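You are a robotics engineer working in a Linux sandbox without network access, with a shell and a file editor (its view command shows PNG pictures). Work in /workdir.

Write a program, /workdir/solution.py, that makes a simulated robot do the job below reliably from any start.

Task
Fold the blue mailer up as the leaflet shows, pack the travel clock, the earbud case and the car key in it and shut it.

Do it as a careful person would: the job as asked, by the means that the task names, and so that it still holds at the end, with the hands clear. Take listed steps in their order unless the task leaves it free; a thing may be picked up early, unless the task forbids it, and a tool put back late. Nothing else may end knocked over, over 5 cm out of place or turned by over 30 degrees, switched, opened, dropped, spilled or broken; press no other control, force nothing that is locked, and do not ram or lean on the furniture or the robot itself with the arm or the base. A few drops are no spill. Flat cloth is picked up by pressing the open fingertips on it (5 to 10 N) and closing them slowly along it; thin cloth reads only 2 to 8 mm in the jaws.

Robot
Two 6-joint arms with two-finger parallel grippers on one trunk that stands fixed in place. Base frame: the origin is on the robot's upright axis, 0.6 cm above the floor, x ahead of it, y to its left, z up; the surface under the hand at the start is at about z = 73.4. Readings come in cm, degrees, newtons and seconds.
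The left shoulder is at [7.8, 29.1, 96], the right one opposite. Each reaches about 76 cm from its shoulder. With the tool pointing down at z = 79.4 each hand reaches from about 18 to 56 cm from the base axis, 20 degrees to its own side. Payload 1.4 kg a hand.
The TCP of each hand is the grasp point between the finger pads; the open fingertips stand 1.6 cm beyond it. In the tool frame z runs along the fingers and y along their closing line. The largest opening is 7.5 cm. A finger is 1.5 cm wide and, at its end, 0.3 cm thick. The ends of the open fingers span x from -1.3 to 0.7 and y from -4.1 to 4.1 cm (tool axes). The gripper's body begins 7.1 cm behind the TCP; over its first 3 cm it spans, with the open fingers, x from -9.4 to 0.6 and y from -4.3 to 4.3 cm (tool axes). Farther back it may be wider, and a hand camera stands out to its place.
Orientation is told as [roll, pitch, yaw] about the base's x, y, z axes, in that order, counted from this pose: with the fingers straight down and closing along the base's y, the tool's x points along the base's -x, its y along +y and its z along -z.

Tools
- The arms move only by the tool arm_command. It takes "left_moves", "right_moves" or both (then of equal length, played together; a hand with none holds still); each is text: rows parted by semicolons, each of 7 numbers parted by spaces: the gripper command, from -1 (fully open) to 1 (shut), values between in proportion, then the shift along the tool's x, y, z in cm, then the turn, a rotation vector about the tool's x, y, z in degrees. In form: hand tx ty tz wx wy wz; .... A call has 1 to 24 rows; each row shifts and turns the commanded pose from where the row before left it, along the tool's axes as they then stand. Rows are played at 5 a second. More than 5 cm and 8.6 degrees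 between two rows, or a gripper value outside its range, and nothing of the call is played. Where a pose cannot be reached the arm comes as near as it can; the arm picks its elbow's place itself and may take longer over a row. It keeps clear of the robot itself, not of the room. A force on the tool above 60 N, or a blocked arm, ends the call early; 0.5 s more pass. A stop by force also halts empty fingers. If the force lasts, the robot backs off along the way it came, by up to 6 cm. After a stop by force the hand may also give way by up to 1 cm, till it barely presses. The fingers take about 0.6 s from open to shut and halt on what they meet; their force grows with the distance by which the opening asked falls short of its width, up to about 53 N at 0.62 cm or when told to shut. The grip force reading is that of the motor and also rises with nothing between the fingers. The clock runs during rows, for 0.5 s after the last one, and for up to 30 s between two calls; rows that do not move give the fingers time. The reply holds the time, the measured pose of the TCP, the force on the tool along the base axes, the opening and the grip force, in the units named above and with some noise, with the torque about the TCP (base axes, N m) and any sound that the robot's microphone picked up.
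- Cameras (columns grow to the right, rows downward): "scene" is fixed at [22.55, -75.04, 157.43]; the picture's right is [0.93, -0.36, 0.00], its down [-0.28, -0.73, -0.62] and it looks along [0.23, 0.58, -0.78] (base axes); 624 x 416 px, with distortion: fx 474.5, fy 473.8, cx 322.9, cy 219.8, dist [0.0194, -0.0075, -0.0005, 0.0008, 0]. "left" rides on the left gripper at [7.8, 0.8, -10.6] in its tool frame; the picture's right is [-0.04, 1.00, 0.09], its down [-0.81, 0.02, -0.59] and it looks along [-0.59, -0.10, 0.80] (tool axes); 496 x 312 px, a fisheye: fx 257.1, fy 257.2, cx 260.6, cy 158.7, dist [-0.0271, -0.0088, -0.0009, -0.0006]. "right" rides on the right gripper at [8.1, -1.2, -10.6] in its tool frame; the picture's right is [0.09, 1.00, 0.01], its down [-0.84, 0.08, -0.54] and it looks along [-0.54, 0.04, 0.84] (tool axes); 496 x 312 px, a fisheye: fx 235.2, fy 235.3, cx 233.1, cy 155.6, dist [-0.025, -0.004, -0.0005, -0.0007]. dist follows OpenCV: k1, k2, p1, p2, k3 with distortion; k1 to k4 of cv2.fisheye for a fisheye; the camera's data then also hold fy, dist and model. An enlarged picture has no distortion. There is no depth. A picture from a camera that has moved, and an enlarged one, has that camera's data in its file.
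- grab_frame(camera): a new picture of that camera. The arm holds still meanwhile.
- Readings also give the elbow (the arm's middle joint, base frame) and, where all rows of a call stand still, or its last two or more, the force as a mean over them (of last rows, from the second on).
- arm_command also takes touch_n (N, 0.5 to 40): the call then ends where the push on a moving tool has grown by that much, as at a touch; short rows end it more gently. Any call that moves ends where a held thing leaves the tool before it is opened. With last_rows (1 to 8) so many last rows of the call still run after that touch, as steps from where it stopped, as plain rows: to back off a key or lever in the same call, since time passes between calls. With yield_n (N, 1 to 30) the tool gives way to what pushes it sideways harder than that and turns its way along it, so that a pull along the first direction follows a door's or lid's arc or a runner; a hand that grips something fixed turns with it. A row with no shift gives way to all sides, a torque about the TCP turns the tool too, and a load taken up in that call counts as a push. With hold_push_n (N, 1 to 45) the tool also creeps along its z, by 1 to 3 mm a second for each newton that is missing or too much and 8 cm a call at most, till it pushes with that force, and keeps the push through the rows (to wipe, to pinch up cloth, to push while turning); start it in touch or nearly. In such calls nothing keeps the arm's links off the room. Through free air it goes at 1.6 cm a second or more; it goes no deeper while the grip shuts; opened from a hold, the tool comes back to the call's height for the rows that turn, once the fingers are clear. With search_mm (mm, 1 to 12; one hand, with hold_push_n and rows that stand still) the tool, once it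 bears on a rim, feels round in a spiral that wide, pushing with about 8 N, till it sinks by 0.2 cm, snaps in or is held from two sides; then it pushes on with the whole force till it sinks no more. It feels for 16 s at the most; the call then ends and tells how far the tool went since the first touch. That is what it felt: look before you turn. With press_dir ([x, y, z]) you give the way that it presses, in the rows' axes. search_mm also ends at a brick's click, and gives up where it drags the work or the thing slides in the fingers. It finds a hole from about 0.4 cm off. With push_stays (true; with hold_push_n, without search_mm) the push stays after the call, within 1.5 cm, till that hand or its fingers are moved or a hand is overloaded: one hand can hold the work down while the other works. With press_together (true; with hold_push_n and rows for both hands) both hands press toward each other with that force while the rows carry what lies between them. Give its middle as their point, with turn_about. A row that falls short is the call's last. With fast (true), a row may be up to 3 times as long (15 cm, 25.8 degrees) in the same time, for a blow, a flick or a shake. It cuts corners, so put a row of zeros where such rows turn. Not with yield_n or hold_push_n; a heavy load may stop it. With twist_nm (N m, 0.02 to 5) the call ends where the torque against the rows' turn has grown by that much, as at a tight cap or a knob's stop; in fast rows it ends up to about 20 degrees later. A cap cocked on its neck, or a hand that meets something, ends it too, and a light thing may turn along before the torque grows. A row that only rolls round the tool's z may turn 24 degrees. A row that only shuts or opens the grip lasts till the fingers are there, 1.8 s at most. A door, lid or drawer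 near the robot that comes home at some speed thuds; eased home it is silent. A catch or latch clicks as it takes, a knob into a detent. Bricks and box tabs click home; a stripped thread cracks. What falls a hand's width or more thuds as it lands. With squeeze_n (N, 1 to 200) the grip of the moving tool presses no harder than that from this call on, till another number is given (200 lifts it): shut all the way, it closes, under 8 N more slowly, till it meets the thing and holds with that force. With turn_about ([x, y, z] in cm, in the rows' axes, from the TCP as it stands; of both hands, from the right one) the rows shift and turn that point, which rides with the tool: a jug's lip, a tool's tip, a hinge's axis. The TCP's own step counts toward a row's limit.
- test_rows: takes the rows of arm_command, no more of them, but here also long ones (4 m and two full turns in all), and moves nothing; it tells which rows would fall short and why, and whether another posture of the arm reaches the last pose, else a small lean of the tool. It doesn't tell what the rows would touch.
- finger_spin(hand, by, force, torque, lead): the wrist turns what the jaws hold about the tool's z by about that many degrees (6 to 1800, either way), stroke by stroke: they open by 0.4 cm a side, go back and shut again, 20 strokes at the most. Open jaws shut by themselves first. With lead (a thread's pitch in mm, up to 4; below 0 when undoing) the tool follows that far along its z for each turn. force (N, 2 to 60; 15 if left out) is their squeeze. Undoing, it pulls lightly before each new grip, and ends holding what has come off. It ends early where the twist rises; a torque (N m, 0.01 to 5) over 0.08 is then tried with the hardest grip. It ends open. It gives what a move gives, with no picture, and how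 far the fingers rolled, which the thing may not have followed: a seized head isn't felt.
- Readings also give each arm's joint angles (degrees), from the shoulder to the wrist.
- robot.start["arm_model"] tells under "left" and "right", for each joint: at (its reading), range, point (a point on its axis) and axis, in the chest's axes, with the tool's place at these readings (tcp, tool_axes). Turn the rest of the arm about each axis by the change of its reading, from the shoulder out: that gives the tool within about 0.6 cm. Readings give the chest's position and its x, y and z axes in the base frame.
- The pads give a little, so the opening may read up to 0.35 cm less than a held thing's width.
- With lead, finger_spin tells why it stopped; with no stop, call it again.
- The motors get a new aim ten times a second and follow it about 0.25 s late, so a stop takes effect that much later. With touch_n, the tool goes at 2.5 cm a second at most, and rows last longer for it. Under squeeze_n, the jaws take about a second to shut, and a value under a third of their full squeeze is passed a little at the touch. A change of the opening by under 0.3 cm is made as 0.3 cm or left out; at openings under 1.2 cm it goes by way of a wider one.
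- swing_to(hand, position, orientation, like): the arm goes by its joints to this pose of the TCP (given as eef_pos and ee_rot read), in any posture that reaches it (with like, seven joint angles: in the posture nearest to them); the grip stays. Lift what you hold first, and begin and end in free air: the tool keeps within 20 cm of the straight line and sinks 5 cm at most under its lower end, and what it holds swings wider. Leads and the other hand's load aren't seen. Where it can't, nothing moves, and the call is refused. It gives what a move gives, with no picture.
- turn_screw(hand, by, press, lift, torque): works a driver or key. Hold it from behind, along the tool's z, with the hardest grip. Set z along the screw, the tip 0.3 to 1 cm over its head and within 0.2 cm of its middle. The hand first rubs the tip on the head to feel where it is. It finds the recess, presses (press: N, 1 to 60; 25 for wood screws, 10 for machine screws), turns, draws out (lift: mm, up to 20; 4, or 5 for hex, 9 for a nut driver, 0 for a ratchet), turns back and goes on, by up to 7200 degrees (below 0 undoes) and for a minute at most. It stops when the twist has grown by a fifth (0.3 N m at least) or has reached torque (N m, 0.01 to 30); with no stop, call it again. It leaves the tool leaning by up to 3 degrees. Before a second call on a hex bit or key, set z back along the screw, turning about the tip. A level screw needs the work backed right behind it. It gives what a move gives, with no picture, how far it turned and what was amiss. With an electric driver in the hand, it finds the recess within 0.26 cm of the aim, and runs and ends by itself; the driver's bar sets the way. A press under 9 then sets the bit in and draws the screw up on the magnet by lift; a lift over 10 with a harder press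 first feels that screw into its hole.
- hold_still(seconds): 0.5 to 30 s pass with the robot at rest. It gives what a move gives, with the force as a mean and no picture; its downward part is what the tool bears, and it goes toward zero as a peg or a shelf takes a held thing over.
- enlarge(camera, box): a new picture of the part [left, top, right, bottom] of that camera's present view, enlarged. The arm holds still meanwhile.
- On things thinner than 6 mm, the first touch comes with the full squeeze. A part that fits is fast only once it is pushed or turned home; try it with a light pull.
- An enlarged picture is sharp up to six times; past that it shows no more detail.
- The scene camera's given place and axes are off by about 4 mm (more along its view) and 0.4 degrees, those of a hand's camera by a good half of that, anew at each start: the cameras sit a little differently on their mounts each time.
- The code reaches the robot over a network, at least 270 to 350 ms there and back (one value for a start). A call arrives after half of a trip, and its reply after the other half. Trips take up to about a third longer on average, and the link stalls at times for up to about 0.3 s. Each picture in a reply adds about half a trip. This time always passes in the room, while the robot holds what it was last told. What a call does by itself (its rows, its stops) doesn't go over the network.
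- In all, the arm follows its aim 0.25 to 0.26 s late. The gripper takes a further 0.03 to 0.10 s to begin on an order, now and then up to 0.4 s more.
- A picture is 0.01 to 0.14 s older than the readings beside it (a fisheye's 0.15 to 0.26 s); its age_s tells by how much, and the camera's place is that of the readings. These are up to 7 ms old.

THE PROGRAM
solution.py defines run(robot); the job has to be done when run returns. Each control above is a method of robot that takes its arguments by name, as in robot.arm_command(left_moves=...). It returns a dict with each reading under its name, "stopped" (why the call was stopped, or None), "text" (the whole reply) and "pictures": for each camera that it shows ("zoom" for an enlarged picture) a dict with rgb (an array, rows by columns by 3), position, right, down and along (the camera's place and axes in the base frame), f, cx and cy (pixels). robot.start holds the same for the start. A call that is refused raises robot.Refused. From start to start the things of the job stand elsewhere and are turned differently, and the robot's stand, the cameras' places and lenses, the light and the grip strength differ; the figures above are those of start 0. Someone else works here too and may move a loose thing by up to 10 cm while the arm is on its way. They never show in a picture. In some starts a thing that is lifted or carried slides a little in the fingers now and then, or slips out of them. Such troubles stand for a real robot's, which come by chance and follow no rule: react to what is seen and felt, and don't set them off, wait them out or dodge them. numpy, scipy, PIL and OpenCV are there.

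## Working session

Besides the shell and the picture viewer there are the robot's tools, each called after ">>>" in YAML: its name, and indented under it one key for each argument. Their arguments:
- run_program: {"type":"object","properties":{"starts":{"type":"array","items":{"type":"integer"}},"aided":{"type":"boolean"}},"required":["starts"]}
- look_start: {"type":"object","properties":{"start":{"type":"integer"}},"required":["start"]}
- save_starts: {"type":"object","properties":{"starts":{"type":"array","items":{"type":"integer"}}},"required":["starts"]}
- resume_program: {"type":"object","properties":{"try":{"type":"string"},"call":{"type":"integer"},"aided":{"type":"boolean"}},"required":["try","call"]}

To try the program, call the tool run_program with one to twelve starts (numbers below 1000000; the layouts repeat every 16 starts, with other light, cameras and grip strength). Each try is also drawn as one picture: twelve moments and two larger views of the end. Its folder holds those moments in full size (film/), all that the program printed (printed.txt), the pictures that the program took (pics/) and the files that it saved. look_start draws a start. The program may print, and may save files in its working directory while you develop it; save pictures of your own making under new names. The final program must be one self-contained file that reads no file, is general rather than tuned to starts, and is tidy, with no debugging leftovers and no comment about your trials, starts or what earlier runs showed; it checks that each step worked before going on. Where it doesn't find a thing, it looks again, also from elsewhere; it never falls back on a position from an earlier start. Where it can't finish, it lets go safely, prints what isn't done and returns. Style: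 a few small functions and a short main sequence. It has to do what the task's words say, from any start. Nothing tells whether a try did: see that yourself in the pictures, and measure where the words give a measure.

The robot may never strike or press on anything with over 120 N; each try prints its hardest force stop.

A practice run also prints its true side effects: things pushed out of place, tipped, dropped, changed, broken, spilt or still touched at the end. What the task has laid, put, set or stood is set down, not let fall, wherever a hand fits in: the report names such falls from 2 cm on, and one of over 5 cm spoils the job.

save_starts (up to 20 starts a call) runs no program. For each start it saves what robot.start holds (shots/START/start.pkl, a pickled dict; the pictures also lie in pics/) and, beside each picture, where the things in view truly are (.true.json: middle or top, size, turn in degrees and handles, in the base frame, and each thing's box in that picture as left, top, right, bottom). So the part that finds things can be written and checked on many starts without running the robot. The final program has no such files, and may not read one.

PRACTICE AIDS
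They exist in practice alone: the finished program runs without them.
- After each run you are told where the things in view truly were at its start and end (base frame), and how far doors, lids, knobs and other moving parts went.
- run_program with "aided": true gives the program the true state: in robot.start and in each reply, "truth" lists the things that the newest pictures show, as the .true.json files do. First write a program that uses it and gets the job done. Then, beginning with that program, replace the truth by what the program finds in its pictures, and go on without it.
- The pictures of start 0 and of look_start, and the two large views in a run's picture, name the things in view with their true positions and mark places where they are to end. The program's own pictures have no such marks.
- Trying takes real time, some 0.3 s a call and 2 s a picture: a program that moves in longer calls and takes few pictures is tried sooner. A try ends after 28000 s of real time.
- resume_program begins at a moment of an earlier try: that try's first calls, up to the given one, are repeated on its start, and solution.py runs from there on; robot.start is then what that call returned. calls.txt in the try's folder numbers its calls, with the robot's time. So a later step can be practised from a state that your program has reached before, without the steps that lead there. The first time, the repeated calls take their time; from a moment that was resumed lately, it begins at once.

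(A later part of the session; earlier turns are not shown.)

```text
truly, at the start (base frame, cm): blue mailer middle [45.1, -18.6, 73.7], turned 5.0 degrees; travel clock middle [40.4, 19.6, 74.4], turned 134.0 degrees; blue mailer inside top [45.0, -18.2, 73.8], turned 5.0 degrees; earbud case middle [31.4, 6.6, 74.5], turned 115.0 degrees; car key middle [58.4, -41.1, 74.4], turned -160.0 degrees; blue mailer left outer wall middle [32.1, -19.6, 73.7], turned to -0.0 degrees (shut 90.0, open 0.0); blue mailer left wall top middle [28.6, -19.9, 73.7], turned to -0.0 degrees (shut 90.0, open 0.0); blue mailer left front ear middle [33.7, -28.4, 73.7], turned to -0.0 degrees (shut 90.0, open 0.0); blue mailer left inner wall middle [25.2, -20.2, 73.7], turned to -0.0 degrees (shut 90.0, open 0.0); blue mailer left back ear middle [32.2, -10.7, 73.7], turned to 0.0 degrees (shut 90.0, open 0.0); blue mailer left lid wing middle [32.6, -1.5, 73.7], turned to 0.0 degrees (shut 90.0, open 0.0); blue mailer front wall middle [45.8, -27.6, 73.7], turned to 0.0 degrees (shut 90.0, open 0.0); blue mailer back wall middle [44.3, -9.5, 73.7], turned to -0.0 degrees (shut 90.0, open 0.0); blue mailer tuck flap middle [42.9, 7.8, 73.7], turned to -0.0 degrees (shut 90.0, open 0.0); blue mailer lid middle [43.6, -0.7, 73.7], turned to -0.0 degrees (shut 90.0, open 0.0); blue mailer right front ear middle [57.9, -26.4, 73.7], turned to -0.0 degrees (shut 90.0, open 0.0)
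truly, at the end (base frame, cm): blue mailer middle [40.1, 0.5, 73.7], turned -89.0 degrees; blue mailer left wall top middle [40.0, 10.0, 80.1], turned to 82.3 degrees (shut 90.0, open 0.0); blue mailer right wall top middle [40.2, -9.0, 80.1], turned to 81.5 degrees (shut 90.0, open 0.0); blue mailer right outer wall middle [40.3, -9.4, 76.9], turned to 89.6 degrees (shut 90.0, open 0.0); blue mailer left outer wall middle [40.0, 10.3, 76.9], turned to 89.6 degrees (shut 90.0, open 0.0); blue mailer right lid wing middle [40.3, -8.1, 77.4], turned to 91.8 degrees (shut 90.0, open 0.0); blue mailer left lid wing middle [40.1, 9.1, 77.4], turned to 91.8 degrees (shut 90.0, open 0.0); blue mailer right inner wall middle [40.2, -8.6, 77.0], turned to 97.8 degrees (shut 90.0, open 0.0); blue mailer left inner wall middle [40.0, 9.6, 77.0], turned to 97.0 degrees (shut 90.0, open 0.0); blue mailer lid middle [40.2, 0.5, 79.8], turned to 91.1 degrees (shut 90.0, open 0.0); blue mailer front wall middle [34.2, 0.4, 76.8], turned to 89.2 degrees (shut 90.0, open 0.0); blue mailer tuck flap middle [34.5, 0.4, 76.7], turned to 88.5 degrees (shut 90.0, open 0.0); blue mailer back wall middle [46.0, 0.6, 76.9], turned to 91.2 degrees (shut 90.0, open 0.0)
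truly, parts that move: blue mailer left outer wall turns from 90 (shut) to 0 (open) degrees: -0 at the start, -0 to 90.4 on the way, 89.6 at the end; blue mailer left wall top turns from 90 (shut) to 0 (open) degrees: -0 at the start, -0.7 to 96.6 on the way, 82.3 at the end; blue mailer left front ear turns from 90 (shut) to 0 (open) degrees: -0 at the start, -0 to 164.7 on the way, 89.5 at the end; blue mailer left inner wall turns from 90 (shut) to 0 (open) degrees: -0 at the start, -0 to 101 on the way, 97 at the end; blue mailer left back ear turns from 90 (shut) to 0 (open) degrees: 0 at the start, -78.9 to 160.6 on the way, 89.5 at the end; blue mailer left lid wing turns from 90 (shut) to 0 (open) degrees: 0 at the start, 0 to 172 on the way, 91.8 at the end; blue mailer front wall turns from 90 (shut) to 0 (open) degrees: 0 at the start, 0 to 90.5 on the way, 89.2 at the end; blue mailer back wall turns from 90 (shut) to 0 (open) degrees: -0 at the start, -0 to 161.8 on the way, 91.2 at the end
The mailer is folded, packed and shut.

start 63: the program ran to its end; ended at 1533 s after 808 calls; force stops 0; side effects: none; picture: runs/100_start63/film.png
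truly, at the start (base frame, cm): blue mailer middle [30.6, 3.0, 73.8], turned -88.0 degrees; travel clock middle [55.2, -21.8, 74.6], turned -13.0 degrees; blue mailer inside top [31.0, 3.0, 74.0], turned -88.0 degrees; earbud case middle [46.9, 23.8, 74.7], turned -118.0 degrees; car key middle [37.6, 34.8, 74.5], turned 159.0 degrees; blue mailer front wall middle [21.6, 2.7, 73.8], turned to 0.0 degrees (shut 90.0, open 0.0); blue mailer right front ear middle [22.0, -9.4, 73.8], turned to -0.0 degrees (shut 90.0, open 0.0); blue mailer right outer wall middle [31.0, -10.0, 73.8], turned to -0.0 degrees (shut 90.0, open 0.0); blue mailer right wall top middle [31.1, -13.5, 73.8], turned to 0.0 degrees (shut 90.0, open 0.0); blue mailer back wall middle [39.6, 3.2, 73.8], turned to -0.0 degrees (shut 90.0, open 0.0); blue mailer right back ear middle [39.9, -8.9, 73.8], turned to 0.0 degrees (shut 90.0, open 0.0); blue mailer right inner wall middle [31.2, -16.9, 73.8], turned to 0.0 degrees (shut 90.0, open 0.0); blue mailer left front ear middle [21.3, 14.8, 73.8], turned to -0.0 degrees (shut 90.0, open 0.0); blue mailer left outer wall middle [30.2, 16.0, 73.8], turned to -0.0 degrees (shut 90.0, open 0.0); blue mailer left back ear middle [39.1, 15.4, 73.8], turned to 0.0 degrees (shut 90.0, open 0.0); blue mailer left wall top middle [30.1, 19.4, 73.8], turned to 0.0 degrees (shut 90.0, open 0.0)
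truly, at the end (base frame, cm): blue mailer left wall top middle [38.2, 9.6, 80.2], turned to 82.2 degrees (shut 90.0, open 0.0); blue mailer right wall top middle [39.1, -9.4, 80.2], turned to 82.7 degrees (shut 90.0, open 0.0); blue mailer left outer wall middle [38.2, 9.9, 77.0], turned to 89.6 degrees (shut 90.0, open 0.0); blue mailer left inner wall middle [38.2, 9.2, 77.1], turned to 97.1 degrees (shut 90.0, open 0.0); blue mailer right outer wall middle [39.1, -9.8, 77.0], turned to 89.6 degrees (shut 90.0, open 0.0); blue mailer right inner wall middle [39.1, -9.0, 77.1], turned to 96.6 degrees (shut 90.0, open 0.0); blue mailer lid middle [38.7, 0.1, 79.9], turned to 91.1 degrees (shut 90.0, open 0.0); blue mailer front wall middle [32.7, -0.2, 76.9], turned to 89.2 degrees (shut 90.0, open 0.0); blue mailer back wall middle [44.5, 0.4, 77.0], turned to 91.2 degrees (shut 90.0, open 0.0)
truly, parts that move: blue mailer front wall turns from 90 (shut) to 0 (open) degrees: 0 at the start, 0 to 91.2 on the way, 89.2 at the end; blue mailer right front ear turns from 90 (shut) to 0 (open) degrees: -0 at the start, -0 to 165.5 on the way, 89.5 at the end; blue mailer right outer wall turns from 90 (shut) to 0 (open) degrees: -0 at the start, -0.1 to 90.4 on the way, 89.6 at the end; blue mailer right wall top turns from 90 (shut) to 0 (open) degrees: 0 at the start, -1 to 96.5 on the way, 82.7 at the end; blue mailer back wall turns from 90 (shut) to 0 (open) degrees: -0 at the start, -0.1 to 162 on the way, 91.2 at the end; blue mailer right back ear turns from 90 (shut) to 0 (open) degrees: 0 at the start, -78.9 to 168.3 on the way, 89.5 at the end; blue mailer right inner wall turns from 90 (shut) to 0 (open) degrees: 0 at the start, 0 to 100.2 on the way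, 96.6 at the end; blue mailer left front ear turns from 90 (shut) to 0 (open) degrees: -0 at the start, -0 to 165.4 on the way, 89.5 at the end
The mailer is folded, packed and shut.

start 64: the program ran to its end; ended at 405 s after 234 calls; force stops 1, the hardest at 60 N; side effects: none; picture: runs/100_start64/film.png
truly, at the start (base frame, cm): blue mailer middle [46.4, -9.7, 73.6], turned -19.0 degrees; travel clock middle [44.8, -46.6, 74.3], turned -26.0 degrees; blue mailer inside top [46.5, -9.3, 73.7], turned -19.0 degrees; earbud case middle [61.3, 28.1, 74.4], turned 6.0 degrees; car key middle [39.0, 36.4, 74.3], turned -29.0 degrees; blue mailer left back ear middle [37.9, 2.7, 73.6], turned to 0.0 degrees (shut 90.0, open 0.0); blue mailer left lid wing middle [41.9, 10.9, 73.6], turned to 0.0 degrees (shut 90.0, open 0.0); blue mailer left front ear middle [32.0, -14.1, 73.6], turned to -0.0 degrees (shut 90.0, open 0.0); blue mailer left inner wall middle [27.6, -3.2, 73.6], turned to 0.0 degrees (shut 90.0, open 0.0); blue mailer left wall top middle [30.8, -4.3, 73.6], turned to -0.0 degrees (shut 90.0, open 0.0); blue mailer left outer wall middle [34.1, -5.4, 73.6], turned to -0.0 degrees (shut 90.0, open 0.0); blue mailer front wall middle [43.4, -18.2, 73.6], turned to 0.0 degrees (shut 90.0, open 0.0); blue mailer lid middle [52.3, 7.3, 73.6], turned to -0.0 degrees (shut 90.0, open 0.0); blue mailer back wall middle [49.4, -1.1, 73.6], turned to -0.0 degrees (shut 90.0, open 0.0); blue mailer tuck flap middle [55.0, 15.3, 73.6], turned to -0.0 degrees (shut 90.0, open 0.0); blue mailer right front ear middle [54.9, -22.1, 73.6], turned to -0.0 degrees (shut 90.0, open 0.0)
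truly, at the end (base frame, cm): blue mailer middle [38.2, -2.0, 73.6], turned 2.0 degrees; travel clock middle [44.8, -46.6, 74.3], turned -26.0 degrees; blue mailer inside top [38.2, -1.6, 73.7], turned 2.0 degrees; earbud case middle [61.3, 28.1, 74.4], turned 6.0 degrees; car key middle [39.0, 36.4, 74.3], turned -29.0 degrees; blue mailer left lid wing middle [26.5, 15.6, 73.6], turned to 0.0 degrees (shut 90.0, open 0.0); blue mailer left front ear middle [26.4, -11.4, 73.6], turned to 0.0 degrees (shut 90.0, open 0.0); blue mailer tuck flap middle [37.2, 24.4, 73.6], turned to 0.0 degrees (shut 90.0, open 0.0); blue mailer lid middle [37.5, 15.9, 73.6], turned to 0.0 degrees (shut 90.0, open 0.0); blue mailer front wall middle [38.5, -11.0, 73.6], turned to 0.2 degrees (shut 90.0, open 0.0); blue mailer left back ear middle [25.7, 6.4, 73.6], turned to 0.0 degrees (shut 90.0, open 0.0); blue mailer back wall middle [37.8, 7.0, 73.6], turned to -0.0 degrees (shut 90.0, open 0.0); blue mailer left outer wall middle [25.2, -2.5, 73.6], turned to 0.1 degrees (shut 90.0, open 0.0); blue mailer left wall top middle [21.7, -2.6, 73.6], turned to 0.1 degrees (shut 90.0, open 0.0); blue mailer right lid wing middle [48.5, 16.4, 73.6], turned to 0.0 degrees (shut 90.0, open 0.0); blue mailer left inner wall middle [18.3, -2.8, 73.6], turned to 0.0 degrees (shut 90.0, open 0.0)
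truly, parts that move: blue mailer left back ear turns from 90 (shut) to 0 (open) degrees: 0 at the start, 0 to 0 on the way, 0 at the end; blue mailer left lid wing turns from 90 (shut) to 0 (open) degrees: 0 at the start, 0 to 0 on the way, 0 at the end; blue mailer left front ear turns from 90 (shut) to 0 (open) degrees: -0 at the start, -0 to -0 on the way, 0 at the end; blue mailer left inner wall turns from 90 (shut) to 0 (open) degrees: 0 at the start, 0 to 0 on the way, 0 at the end; blue mailer left wall top turns from 90 (shut) to 0 (open) degrees: -0 at the start, -0 to 0.1 on the way, 0.1 at the end; blue mailer left outer wall turns from 90 (shut) to 0 (open) degrees: -0 at the start, -0 to 0.2 on the way, 0.1 at the end; blue mailer front wall turns from 90 (shut) to 0 (open) degrees: 0 at the start, 0 to 0.4 on the way, 0.2 at the end; blue mailer lid turns from 90 (shut) to 0 (open) degrees: -0 at the start, -0 to -0 on the way, 0 at the end
To lift the front wall: stopped in row 2 (left hand): the force on the tool passed its limit at 60 N (the readings are from after the stop); the commanded pose is now the measured one
Stopped: could not lift the front wall. Not done: raise the front and back walls; fold the ears in; lock the side walls; pack the three things; shut the lid.

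start 65: the program ran to its end; ended at 1434 s after 742 calls; force stops 0; side effects: none; picture: runs/100_start65/film.png
truly, at the start (base frame, cm): blue mailer middle [38.7, 1.2, 74.9], turned 134.0 degrees; travel clock middle [47.5, 41.3, 75.7], turned -116.0 degrees; blue mailer inside top [38.4, 0.9, 75.0], turned 134.0 degrees; earbud case middle [32.5, 33.0, 75.9], turned -58.0 degrees; car key middle [49.3, -26.0, 75.6], turned 49.0 degrees; blue mailer right front ear middle [36.7, 16.1, 74.9], turned to -0.0 degrees (shut 90.0, open 0.0); blue mailer right wall top middle [27.3, 13.0, 74.9], turned to 0.0 degrees (shut 90.0, open 0.0); blue mailer right inner wall middle [24.9, 15.5, 74.9], turned to 0.0 degrees (shut 90.0, open 0.0); blue mailer right outer wall middle [29.7, 10.5, 74.9], turned to -0.0 degrees (shut 90.0, open 0.0); blue mailer front wall middle [45.2, 7.4, 74.9], turned to 0.0 degrees (shut 90.0, open 0.0); blue mailer right back ear middle [23.9, 3.7, 74.9], turned to 0.0 degrees (shut 90.0, open 0.0); blue mailer left lid wing middle [33.5, -19.3, 74.9], turned to 0.0 degrees (shut 90.0, open 0.0); blue mailer back wall middle [32.2, -5.1, 74.9], turned to -0.0 degrees (shut 90.0, open 0.0); blue mailer tuck flap middle [19.7, -17.2, 74.9], turned to -0.0 degrees (shut 90.0, open 0.0); blue mailer right lid wing middle [18.1, -3.4, 74.9], turned to 0.0 degrees (shut 90.0, open 0.0); blue mailer left front ear middle [53.6, -1.3, 74.9], turned to -0.0 degrees (shut 90.0, open 0.0)
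truly, at the end (base frame, cm): blue mailer middle [39.9, -0.4, 74.9], turned -93.0 degrees; blue mailer right wall top middle [39.4, -9.9, 81.3], turned to 76.9 degrees (shut 90.0, open 0.0); blue mailer left wall top middle [40.4, 9.1, 81.3], turned to 78.7 degrees (shut 90.0, open 0.0); blue mailer right front ear middle [36.1, -9.7, 77.9], turned to 89.5 degrees (shut 90.0, open 0.0); blue mailer left front ear middle [37.0, 9.3, 77.9], turned to 89.5 degrees (shut 90.0, open 0.0); blue mailer right outer wall middle [39.4, -10.2, 78.1], turned to 89.7 degrees (shut 90.0, open 0.0); blue mailer right lid wing middle [39.5, -9.0, 78.6], turned to 92.4 degrees (shut 90.0, open 0.0); blue mailer right inner wall middle [39.4, -9.5, 78.2], turned to 102.3 degrees (shut 90.0, open 0.0); blue mailer left outer wall middle [40.4, 9.5, 78.1], turned to 89.7 degrees (shut 90.0, open 0.0); blue mailer left lid wing middle [40.4, 8.2, 78.6], turned to 92.9 degrees (shut 90.0, open 0.0); blue mailer left inner wall middle [40.3, 8.8, 78.2], turned to 100.6 degrees (shut 90.0, open 0.0); blue mailer lid middle [39.9, -0.4, 81.0], turned to 91.1 degrees (shut 90.0, open 0.0); blue mailer front wall middle [33.9, -0.1, 78.0], turned to 89.2 degrees (shut 90.0, open 0.0); blue mailer tuck flap middle [34.2, -0.1, 77.9], turned to 88.5 degrees (shut 90.0, open 0.0); blue mailer back wall middle [45.7, -0.7, 78.1], turned to 91.2 degrees (shut 90.0, open 0.0)
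truly, parts that move: blue mailer right front ear turns from 90 (shut) to 0 (open) degrees: -0 at the start, -0 to 165 on the way, 89.5 at the end; blue mailer right wall top turns from 90 (shut) to 0 (open) degrees: 0 at the start, -2.7 to 80.7 on the way, 76.9 at the end; blue mailer right inner wall turns from 90 (shut) to 0 (open) degrees: 0 at the start, 0 to 114.7 on the way, 102.3 at the end; blue mailer right outer wall turns from 90 (shut) to 0 (open) degrees: -0 at the start, -0 to 90.3 on the way, 89.7 at the end; blue mailer front wall turns from 90 (shut) to 0 (open) degrees: 0 at the start, 0 to 91.2 on the way, 89.2 at the end; blue mailer right back ear turns from 90 (shut) to 0 (open) degrees: 0 at the start, -78.9 to 160 on the way, 89.5 at the end; blue mailer left lid wing turns from 90 (shut) to 0 (open) degrees: 0 at the start, -1.5 to 172 on the way, 92.9 at the end; blue mailer back wall turns from 90 (shut) to 0 (open) degrees: -0 at the start, -0 to 161.8 on the way, 91.2 at the end
The mailer is folded, packed and shut.

start 66: the program ran to its end; ended at 1340 s after 731 calls; force stops 0; side effects: none; picture: runs/100_start66/film.png
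truly, at the start (base frame, cm): blue mailer middle [41.0, -8.5, 74.6], turned 156.0 degrees; travel clock middle [41.0, 29.2, 75.3], turned 43.0 degrees; blue mailer inside top [40.8, -8.8, 74.7], turned 156.0 degrees; earbud case middle [32.4, -47.2, 75.4], turned -59.0 degrees; car key middle [48.2, 14.0, 75.3], turned 43.0 degrees; blue mailer lid middle [33.6, -24.8, 74.6], turned to -0.0 degrees (shut 90.0, open 0.0); blue mailer back wall middle [37.2, -16.7, 74.6], turned to -0.0 degrees (shut 90.0, open 0.0); blue mailer right lid wing middle [23.5, -20.4, 74.6], turned to 0.0 degrees (shut 90.0, open 0.0); blue mailer right back ear middle [26.2, -11.6, 74.6], turned to 0.0 degrees (shut 90.0, open 0.0); blue mailer tuck flap middle [30.1, -32.6, 74.6], turned to -0.0 degrees (shut 90.0, open 0.0); blue mailer right front ear middle [33.6, 4.6, 74.6], turned to -0.0 degrees (shut 90.0, open 0.0); blue mailer right inner wall middle [22.8, -0.3, 74.6], turned to 0.0 degrees (shut 90.0, open 0.0); blue mailer right wall top middle [25.9, -1.7, 74.6], turned to 0.0 degrees (shut 90.0, open 0.0); blue mailer left lid wing middle [43.6, -29.4, 74.6], turned to 0.0 degrees (shut 90.0, open 0.0); blue mailer right outer wall middle [29.1, -3.1, 74.6], turned to -0.0 degrees (shut 90.0, open 0.0); blue mailer left back ear middle [48.3, -21.6, 74.6], turned to 0.0 degrees (shut 90.0, open 0.0)
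truly, at the end (base frame, cm): blue mailer middle [40.4, -0.4, 74.6], turned -93.0 degrees; blue mailer right wall top middle [39.9, -9.9, 80.9], turned to 81.8 degrees (shut 90.0, open 0.0); blue mailer left wall top middle [40.9, 9.1, 80.9], turned to 81.9 degrees (shut 90.0, open 0.0); blue mailer left outer wall middle [41.0, 9.5, 77.7], turned to 89.6 degrees (shut 90.0, open 0.0); blue mailer right outer wall middle [39.9, -10.2, 77.7], turned to 89.6 degrees (shut 90.0, open 0.0); blue mailer right lid wing middle [40.0, -8.9, 78.3], turned to 92.6 degrees (shut 90.0, open 0.0); blue mailer left inner wall middle [40.9, 8.8, 77.9], turned to 97.4 degrees (shut 90.0, open 0.0); blue mailer right inner wall middle [39.9, -9.5, 77.9], turned to 97.5 degrees (shut 90.0, open 0.0); blue mailer lid middle [40.5, -0.4, 80.6], turned to 91.1 degrees (shut 90.0, open 0.0); blue mailer front wall middle [34.5, 0.0, 77.7], turned to 89.2 degrees (shut 90.0, open 0.0); blue mailer tuck flap middle [34.8, -0.1, 77.6], turned to 88.4 degrees (shut 90.0, open 0.0); blue mailer back wall middle [46.3, -0.7, 77.7], turned to 91.2 degrees (shut 90.0, open 0.0)
truly, parts that move: blue mailer lid turns from 90 (shut) to 0 (open) degrees: -0 at the start, -33.8 to 91.1 on the way, 91.1 at the end; blue mailer back wall turns from 90 (shut) to 0 (open) degrees: -0 at the start, -0 to 161.8 on the way, 91.2 at the end; blue mailer right lid wing turns from 90 (shut) to 0 (open) degrees: 0 at the start, 0 to 172 on the way, 92.6 at the end; blue mailer right back ear turns from 90 (shut) to 0 (open) degrees: 0 at the start, -78.9 to 163.6 on the way, 89.5 at the end; blue mailer tuck flap turns from 90 (shut) to 0 (open) degrees: -0 at the start, -39.9 to 114 on the way, 88.4 at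 the end; blue mailer right front ear turns from 90 (shut) to 0 (open) degrees: -0 at the start, -0 to 167.8 on the way, 89.5 at the end; blue mailer right inner wall turns from 90 (shut) to 0 (open) degrees: 0 at the start, 0 to 102.6 on the way, 97.5 at the end; blue mailer right wall top turns from 90 (shut) to 0 (open) degrees: 0 at the start, -2.4 to 81.8 on the way, 81.8 at the end
The mailer is folded, packed and shut.

start 67: the program ran to its end; ended at 1476 s after 777 calls; force stops 0; side effects: none; picture: runs/100_start67/film.png
truly, at the start (base frame, cm): blue mailer middle [35.9, 3.2, 74.3], turned -28.0 degrees; travel clock middle [57.9, 32.2, 75.0], turned 135.0 degrees; blue mailer inside top [36.1, 3.6, 74.5], turned -28.0 degrees; earbud case middle [42.0, -22.6, 75.2], turned 22.0 degrees; car key middle [37.5, 34.1, 75.0], turned -110.0 degrees; blue mailer front wall middle [31.7, -4.7, 74.3], turned to 0.0 degrees (shut 90.0, open 0.0); blue mailer left lid wing middle [34.8, 24.3, 74.3], turned to 0.0 degrees (shut 90.0, open 0.0); blue mailer left back ear middle [29.5, 16.8, 74.3], turned to 0.0 degrees (shut 90.0, open 0.0); blue mailer left front ear middle [21.0, 1.1, 74.3], turned to -0.0 degrees (shut 90.0, open 0.0); blue mailer left outer wall middle [24.5, 9.4, 74.3], turned to -0.0 degrees (shut 90.0, open 0.0); blue mailer lid middle [44.5, 19.0, 74.3], turned to -0.0 degrees (shut 90.0, open 0.0); blue mailer right front ear middle [42.4, -10.4, 74.3], turned to -0.0 degrees (shut 90.0, open 0.0); blue mailer back wall middle [40.2, 11.2, 74.3], turned to -0.0 degrees (shut 90.0, open 0.0); blue mailer left wall top middle [21.4, 11.0, 74.3], turned to -0.0 degrees (shut 90.0, open 0.0); blue mailer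 left inner wall middle [18.4, 12.7, 74.3], turned to -0.0 degrees (shut 90.0, open 0.0); blue mailer tuck flap middle [48.5, 26.5, 74.3], turned to -0.0 degrees (shut 90.0, open 0.0)
truly, at the end (base frame, cm): blue mailer left wall top middle [38.5, 9.4, 80.7], turned to 80.7 degrees (shut 90.0, open 0.0); blue mailer right wall top middle [39.1, -9.6, 80.6], turned to 88.0 degrees (shut 90.0, open 0.0); blue mailer left front ear middle [35.2, 9.3, 77.4], turned to 89.5 degrees (shut 90.0, open 0.0); blue mailer left outer wall middle [38.5, 9.8, 77.5], turned to 89.6 degrees (shut 90.0, open 0.0); blue mailer left lid wing middle [38.6, 8.5, 78.1], turned to 92.2 degrees (shut 90.0, open 0.0); blue mailer left inner wall middle [38.5, 9.1, 77.6], turned to 98.5 degrees (shut 90.0, open 0.0); blue mailer right outer wall middle [39.1, -9.9, 77.5], turned to 89.6 degrees (shut 90.0, open 0.0); blue mailer right lid wing middle [39.1, -8.6, 78.1], turned to 93.0 degrees (shut 90.0, open 0.0); blue mailer right inner wall middle [39.1, -9.2, 77.6], turned to 91.3 degrees (shut 90.0, open 0.0); blue mailer lid middle [38.8, -0.1, 80.4], turned to 91.1 degrees (shut 90.0, open 0.0); blue mailer front wall middle [32.9, -0.3, 77.5], turned to 89.2 degrees (shut 90.0, open 0.0); blue mailer tuck flap middle [33.2, -0.3, 77.4], turned to 88.5 degrees (shut 90.0, open 0.0); blue mailer back wall middle [44.6, 0.1, 77.5], turned to 91.2 degrees (shut 90.0, open 0.0)
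truly, parts that move: blue mailer front wall turns from 90 (shut) to 0 (open) degrees: 0 at the start, 0 to 91.2 on the way, 89.2 at the end; blue mailer left lid wing turns from 90 (shut) to 0 (open) degrees: 0 at the start, 0 to 172 on the way, 92.2 at the end; blue mailer left back ear turns from 90 (shut) to 0 (open) degrees: 0 at the start, -78.9 to 161.8 on the way, 89.5 at the end; blue mailer left front ear turns from 90 (shut) to 0 (open) degrees: -0 at the start, -0 to 166 on the way, 89.5 at the end; blue mailer left outer wall turns from 90 (shut) to 0 (open) degrees: -0 at the start, -0 to 90.4 on the way, 89.6 at the end; blue mailer lid turns from 90 (shut) to 0 (open) degrees: -0 at the start, -34.9 to 91.1 on the way, 91.1 at the end; blue mailer right front ear turns from 90 (shut) to 0 (open) degrees: -0 at the start, -0 to 165.5 on the way, 89.5 at the end; blue mailer back wall turns from 90 (shut) to 0 (open) degrees: -0 at the start, -0.1 to 161.6 on the way, 91.2 at the end
The mailer is folded, packed and shut.
```

View /workdir/runs/100_start64/film.png

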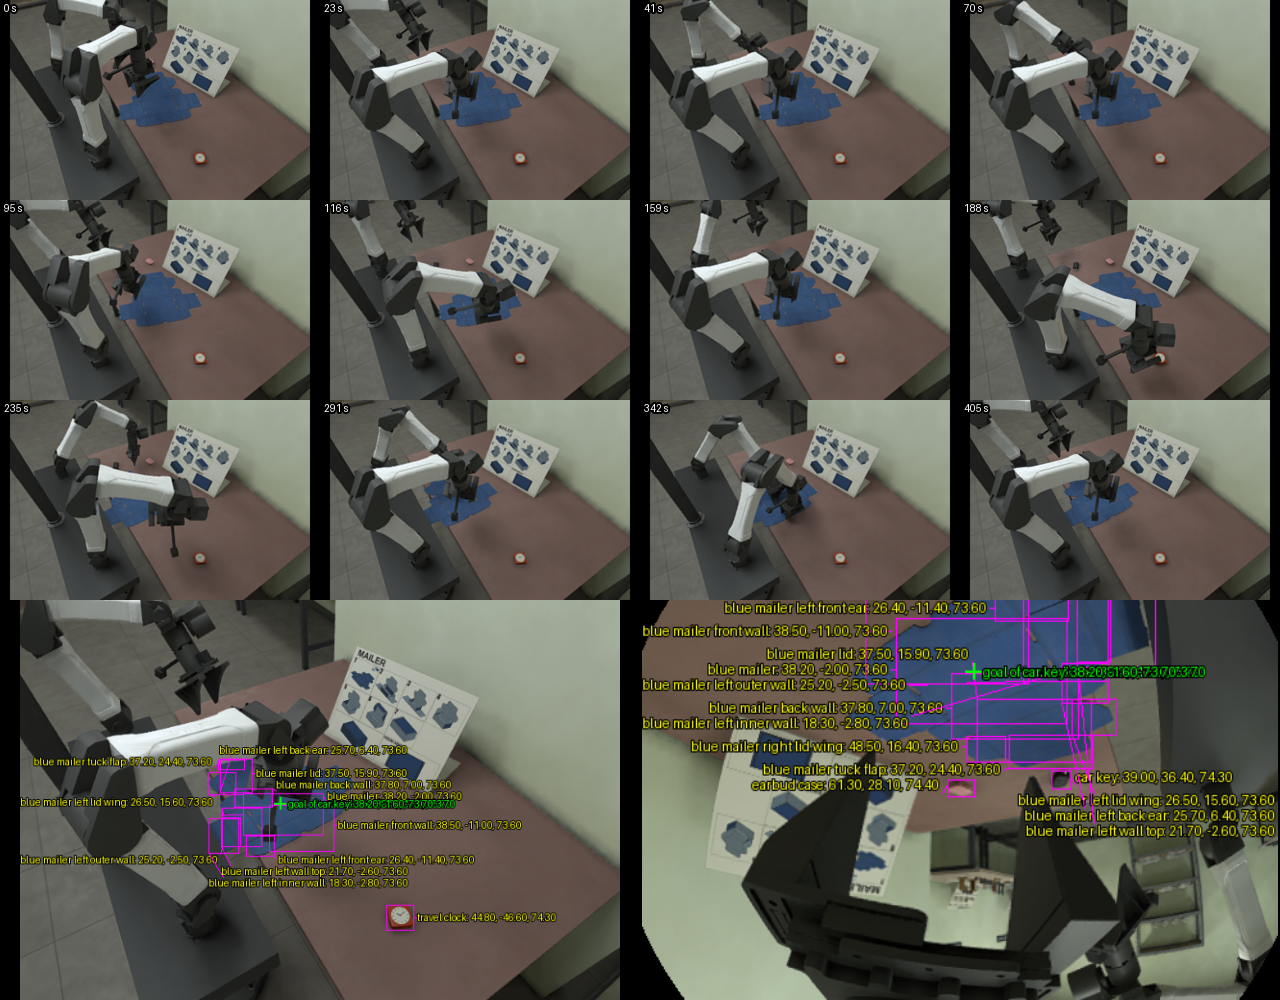

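```bash
cd /workdir && tail -32 runs/100_start64/calls.txt | cut -c1-520; ls runs/100_start64 runs/100_start64/pics | tail -20
```

```text
203 335.6 s arm_command
204 337.0 s arm_command
205 341.9 s arm_command
206 346.9 s arm_command
207 348.7 s arm_command
208 351.1 s arm_command
209 354.7 s arm_command
210 355.0 s grab_frame
211 357.0 s arm_command
212 357.3 s grab_frame
213 361.1 s arm_command
214 361.4 s grab_frame
215 363.4 s arm_command
216 363.8 s grab_frame
217 364.3 s enlarge
218 369.2 s arm_command
219 372.4 s arm_command
220 375.3 s arm_command
221 376.7 s arm_command
222 381.6 s arm_command
223 386.6 s arm_command
224 388.4 s arm_command
225 391.1 s arm_command
226 394.7 s arm_command
227 395.0 s grab_frame
228 397.1 s arm_command
229 397.4 s grab_frame
230 401.4 s arm_command
231 401.7 s grab_frame
232 403.7 s arm_command
233 404.0 s grab_frame
234 404.4 s enlarge
244_right.json
244_right.png
246_right.json
246_right.png
249_left.json
249_left.png
251_left.json
251_left.png
252_zoom.json
252_zoom.png
263_right.json
263_right.png
265_right.json
265_right.png
267_left.json
267_left.png
270_left.json
270_left.png
271_zoom.json
271_zoom.png
```

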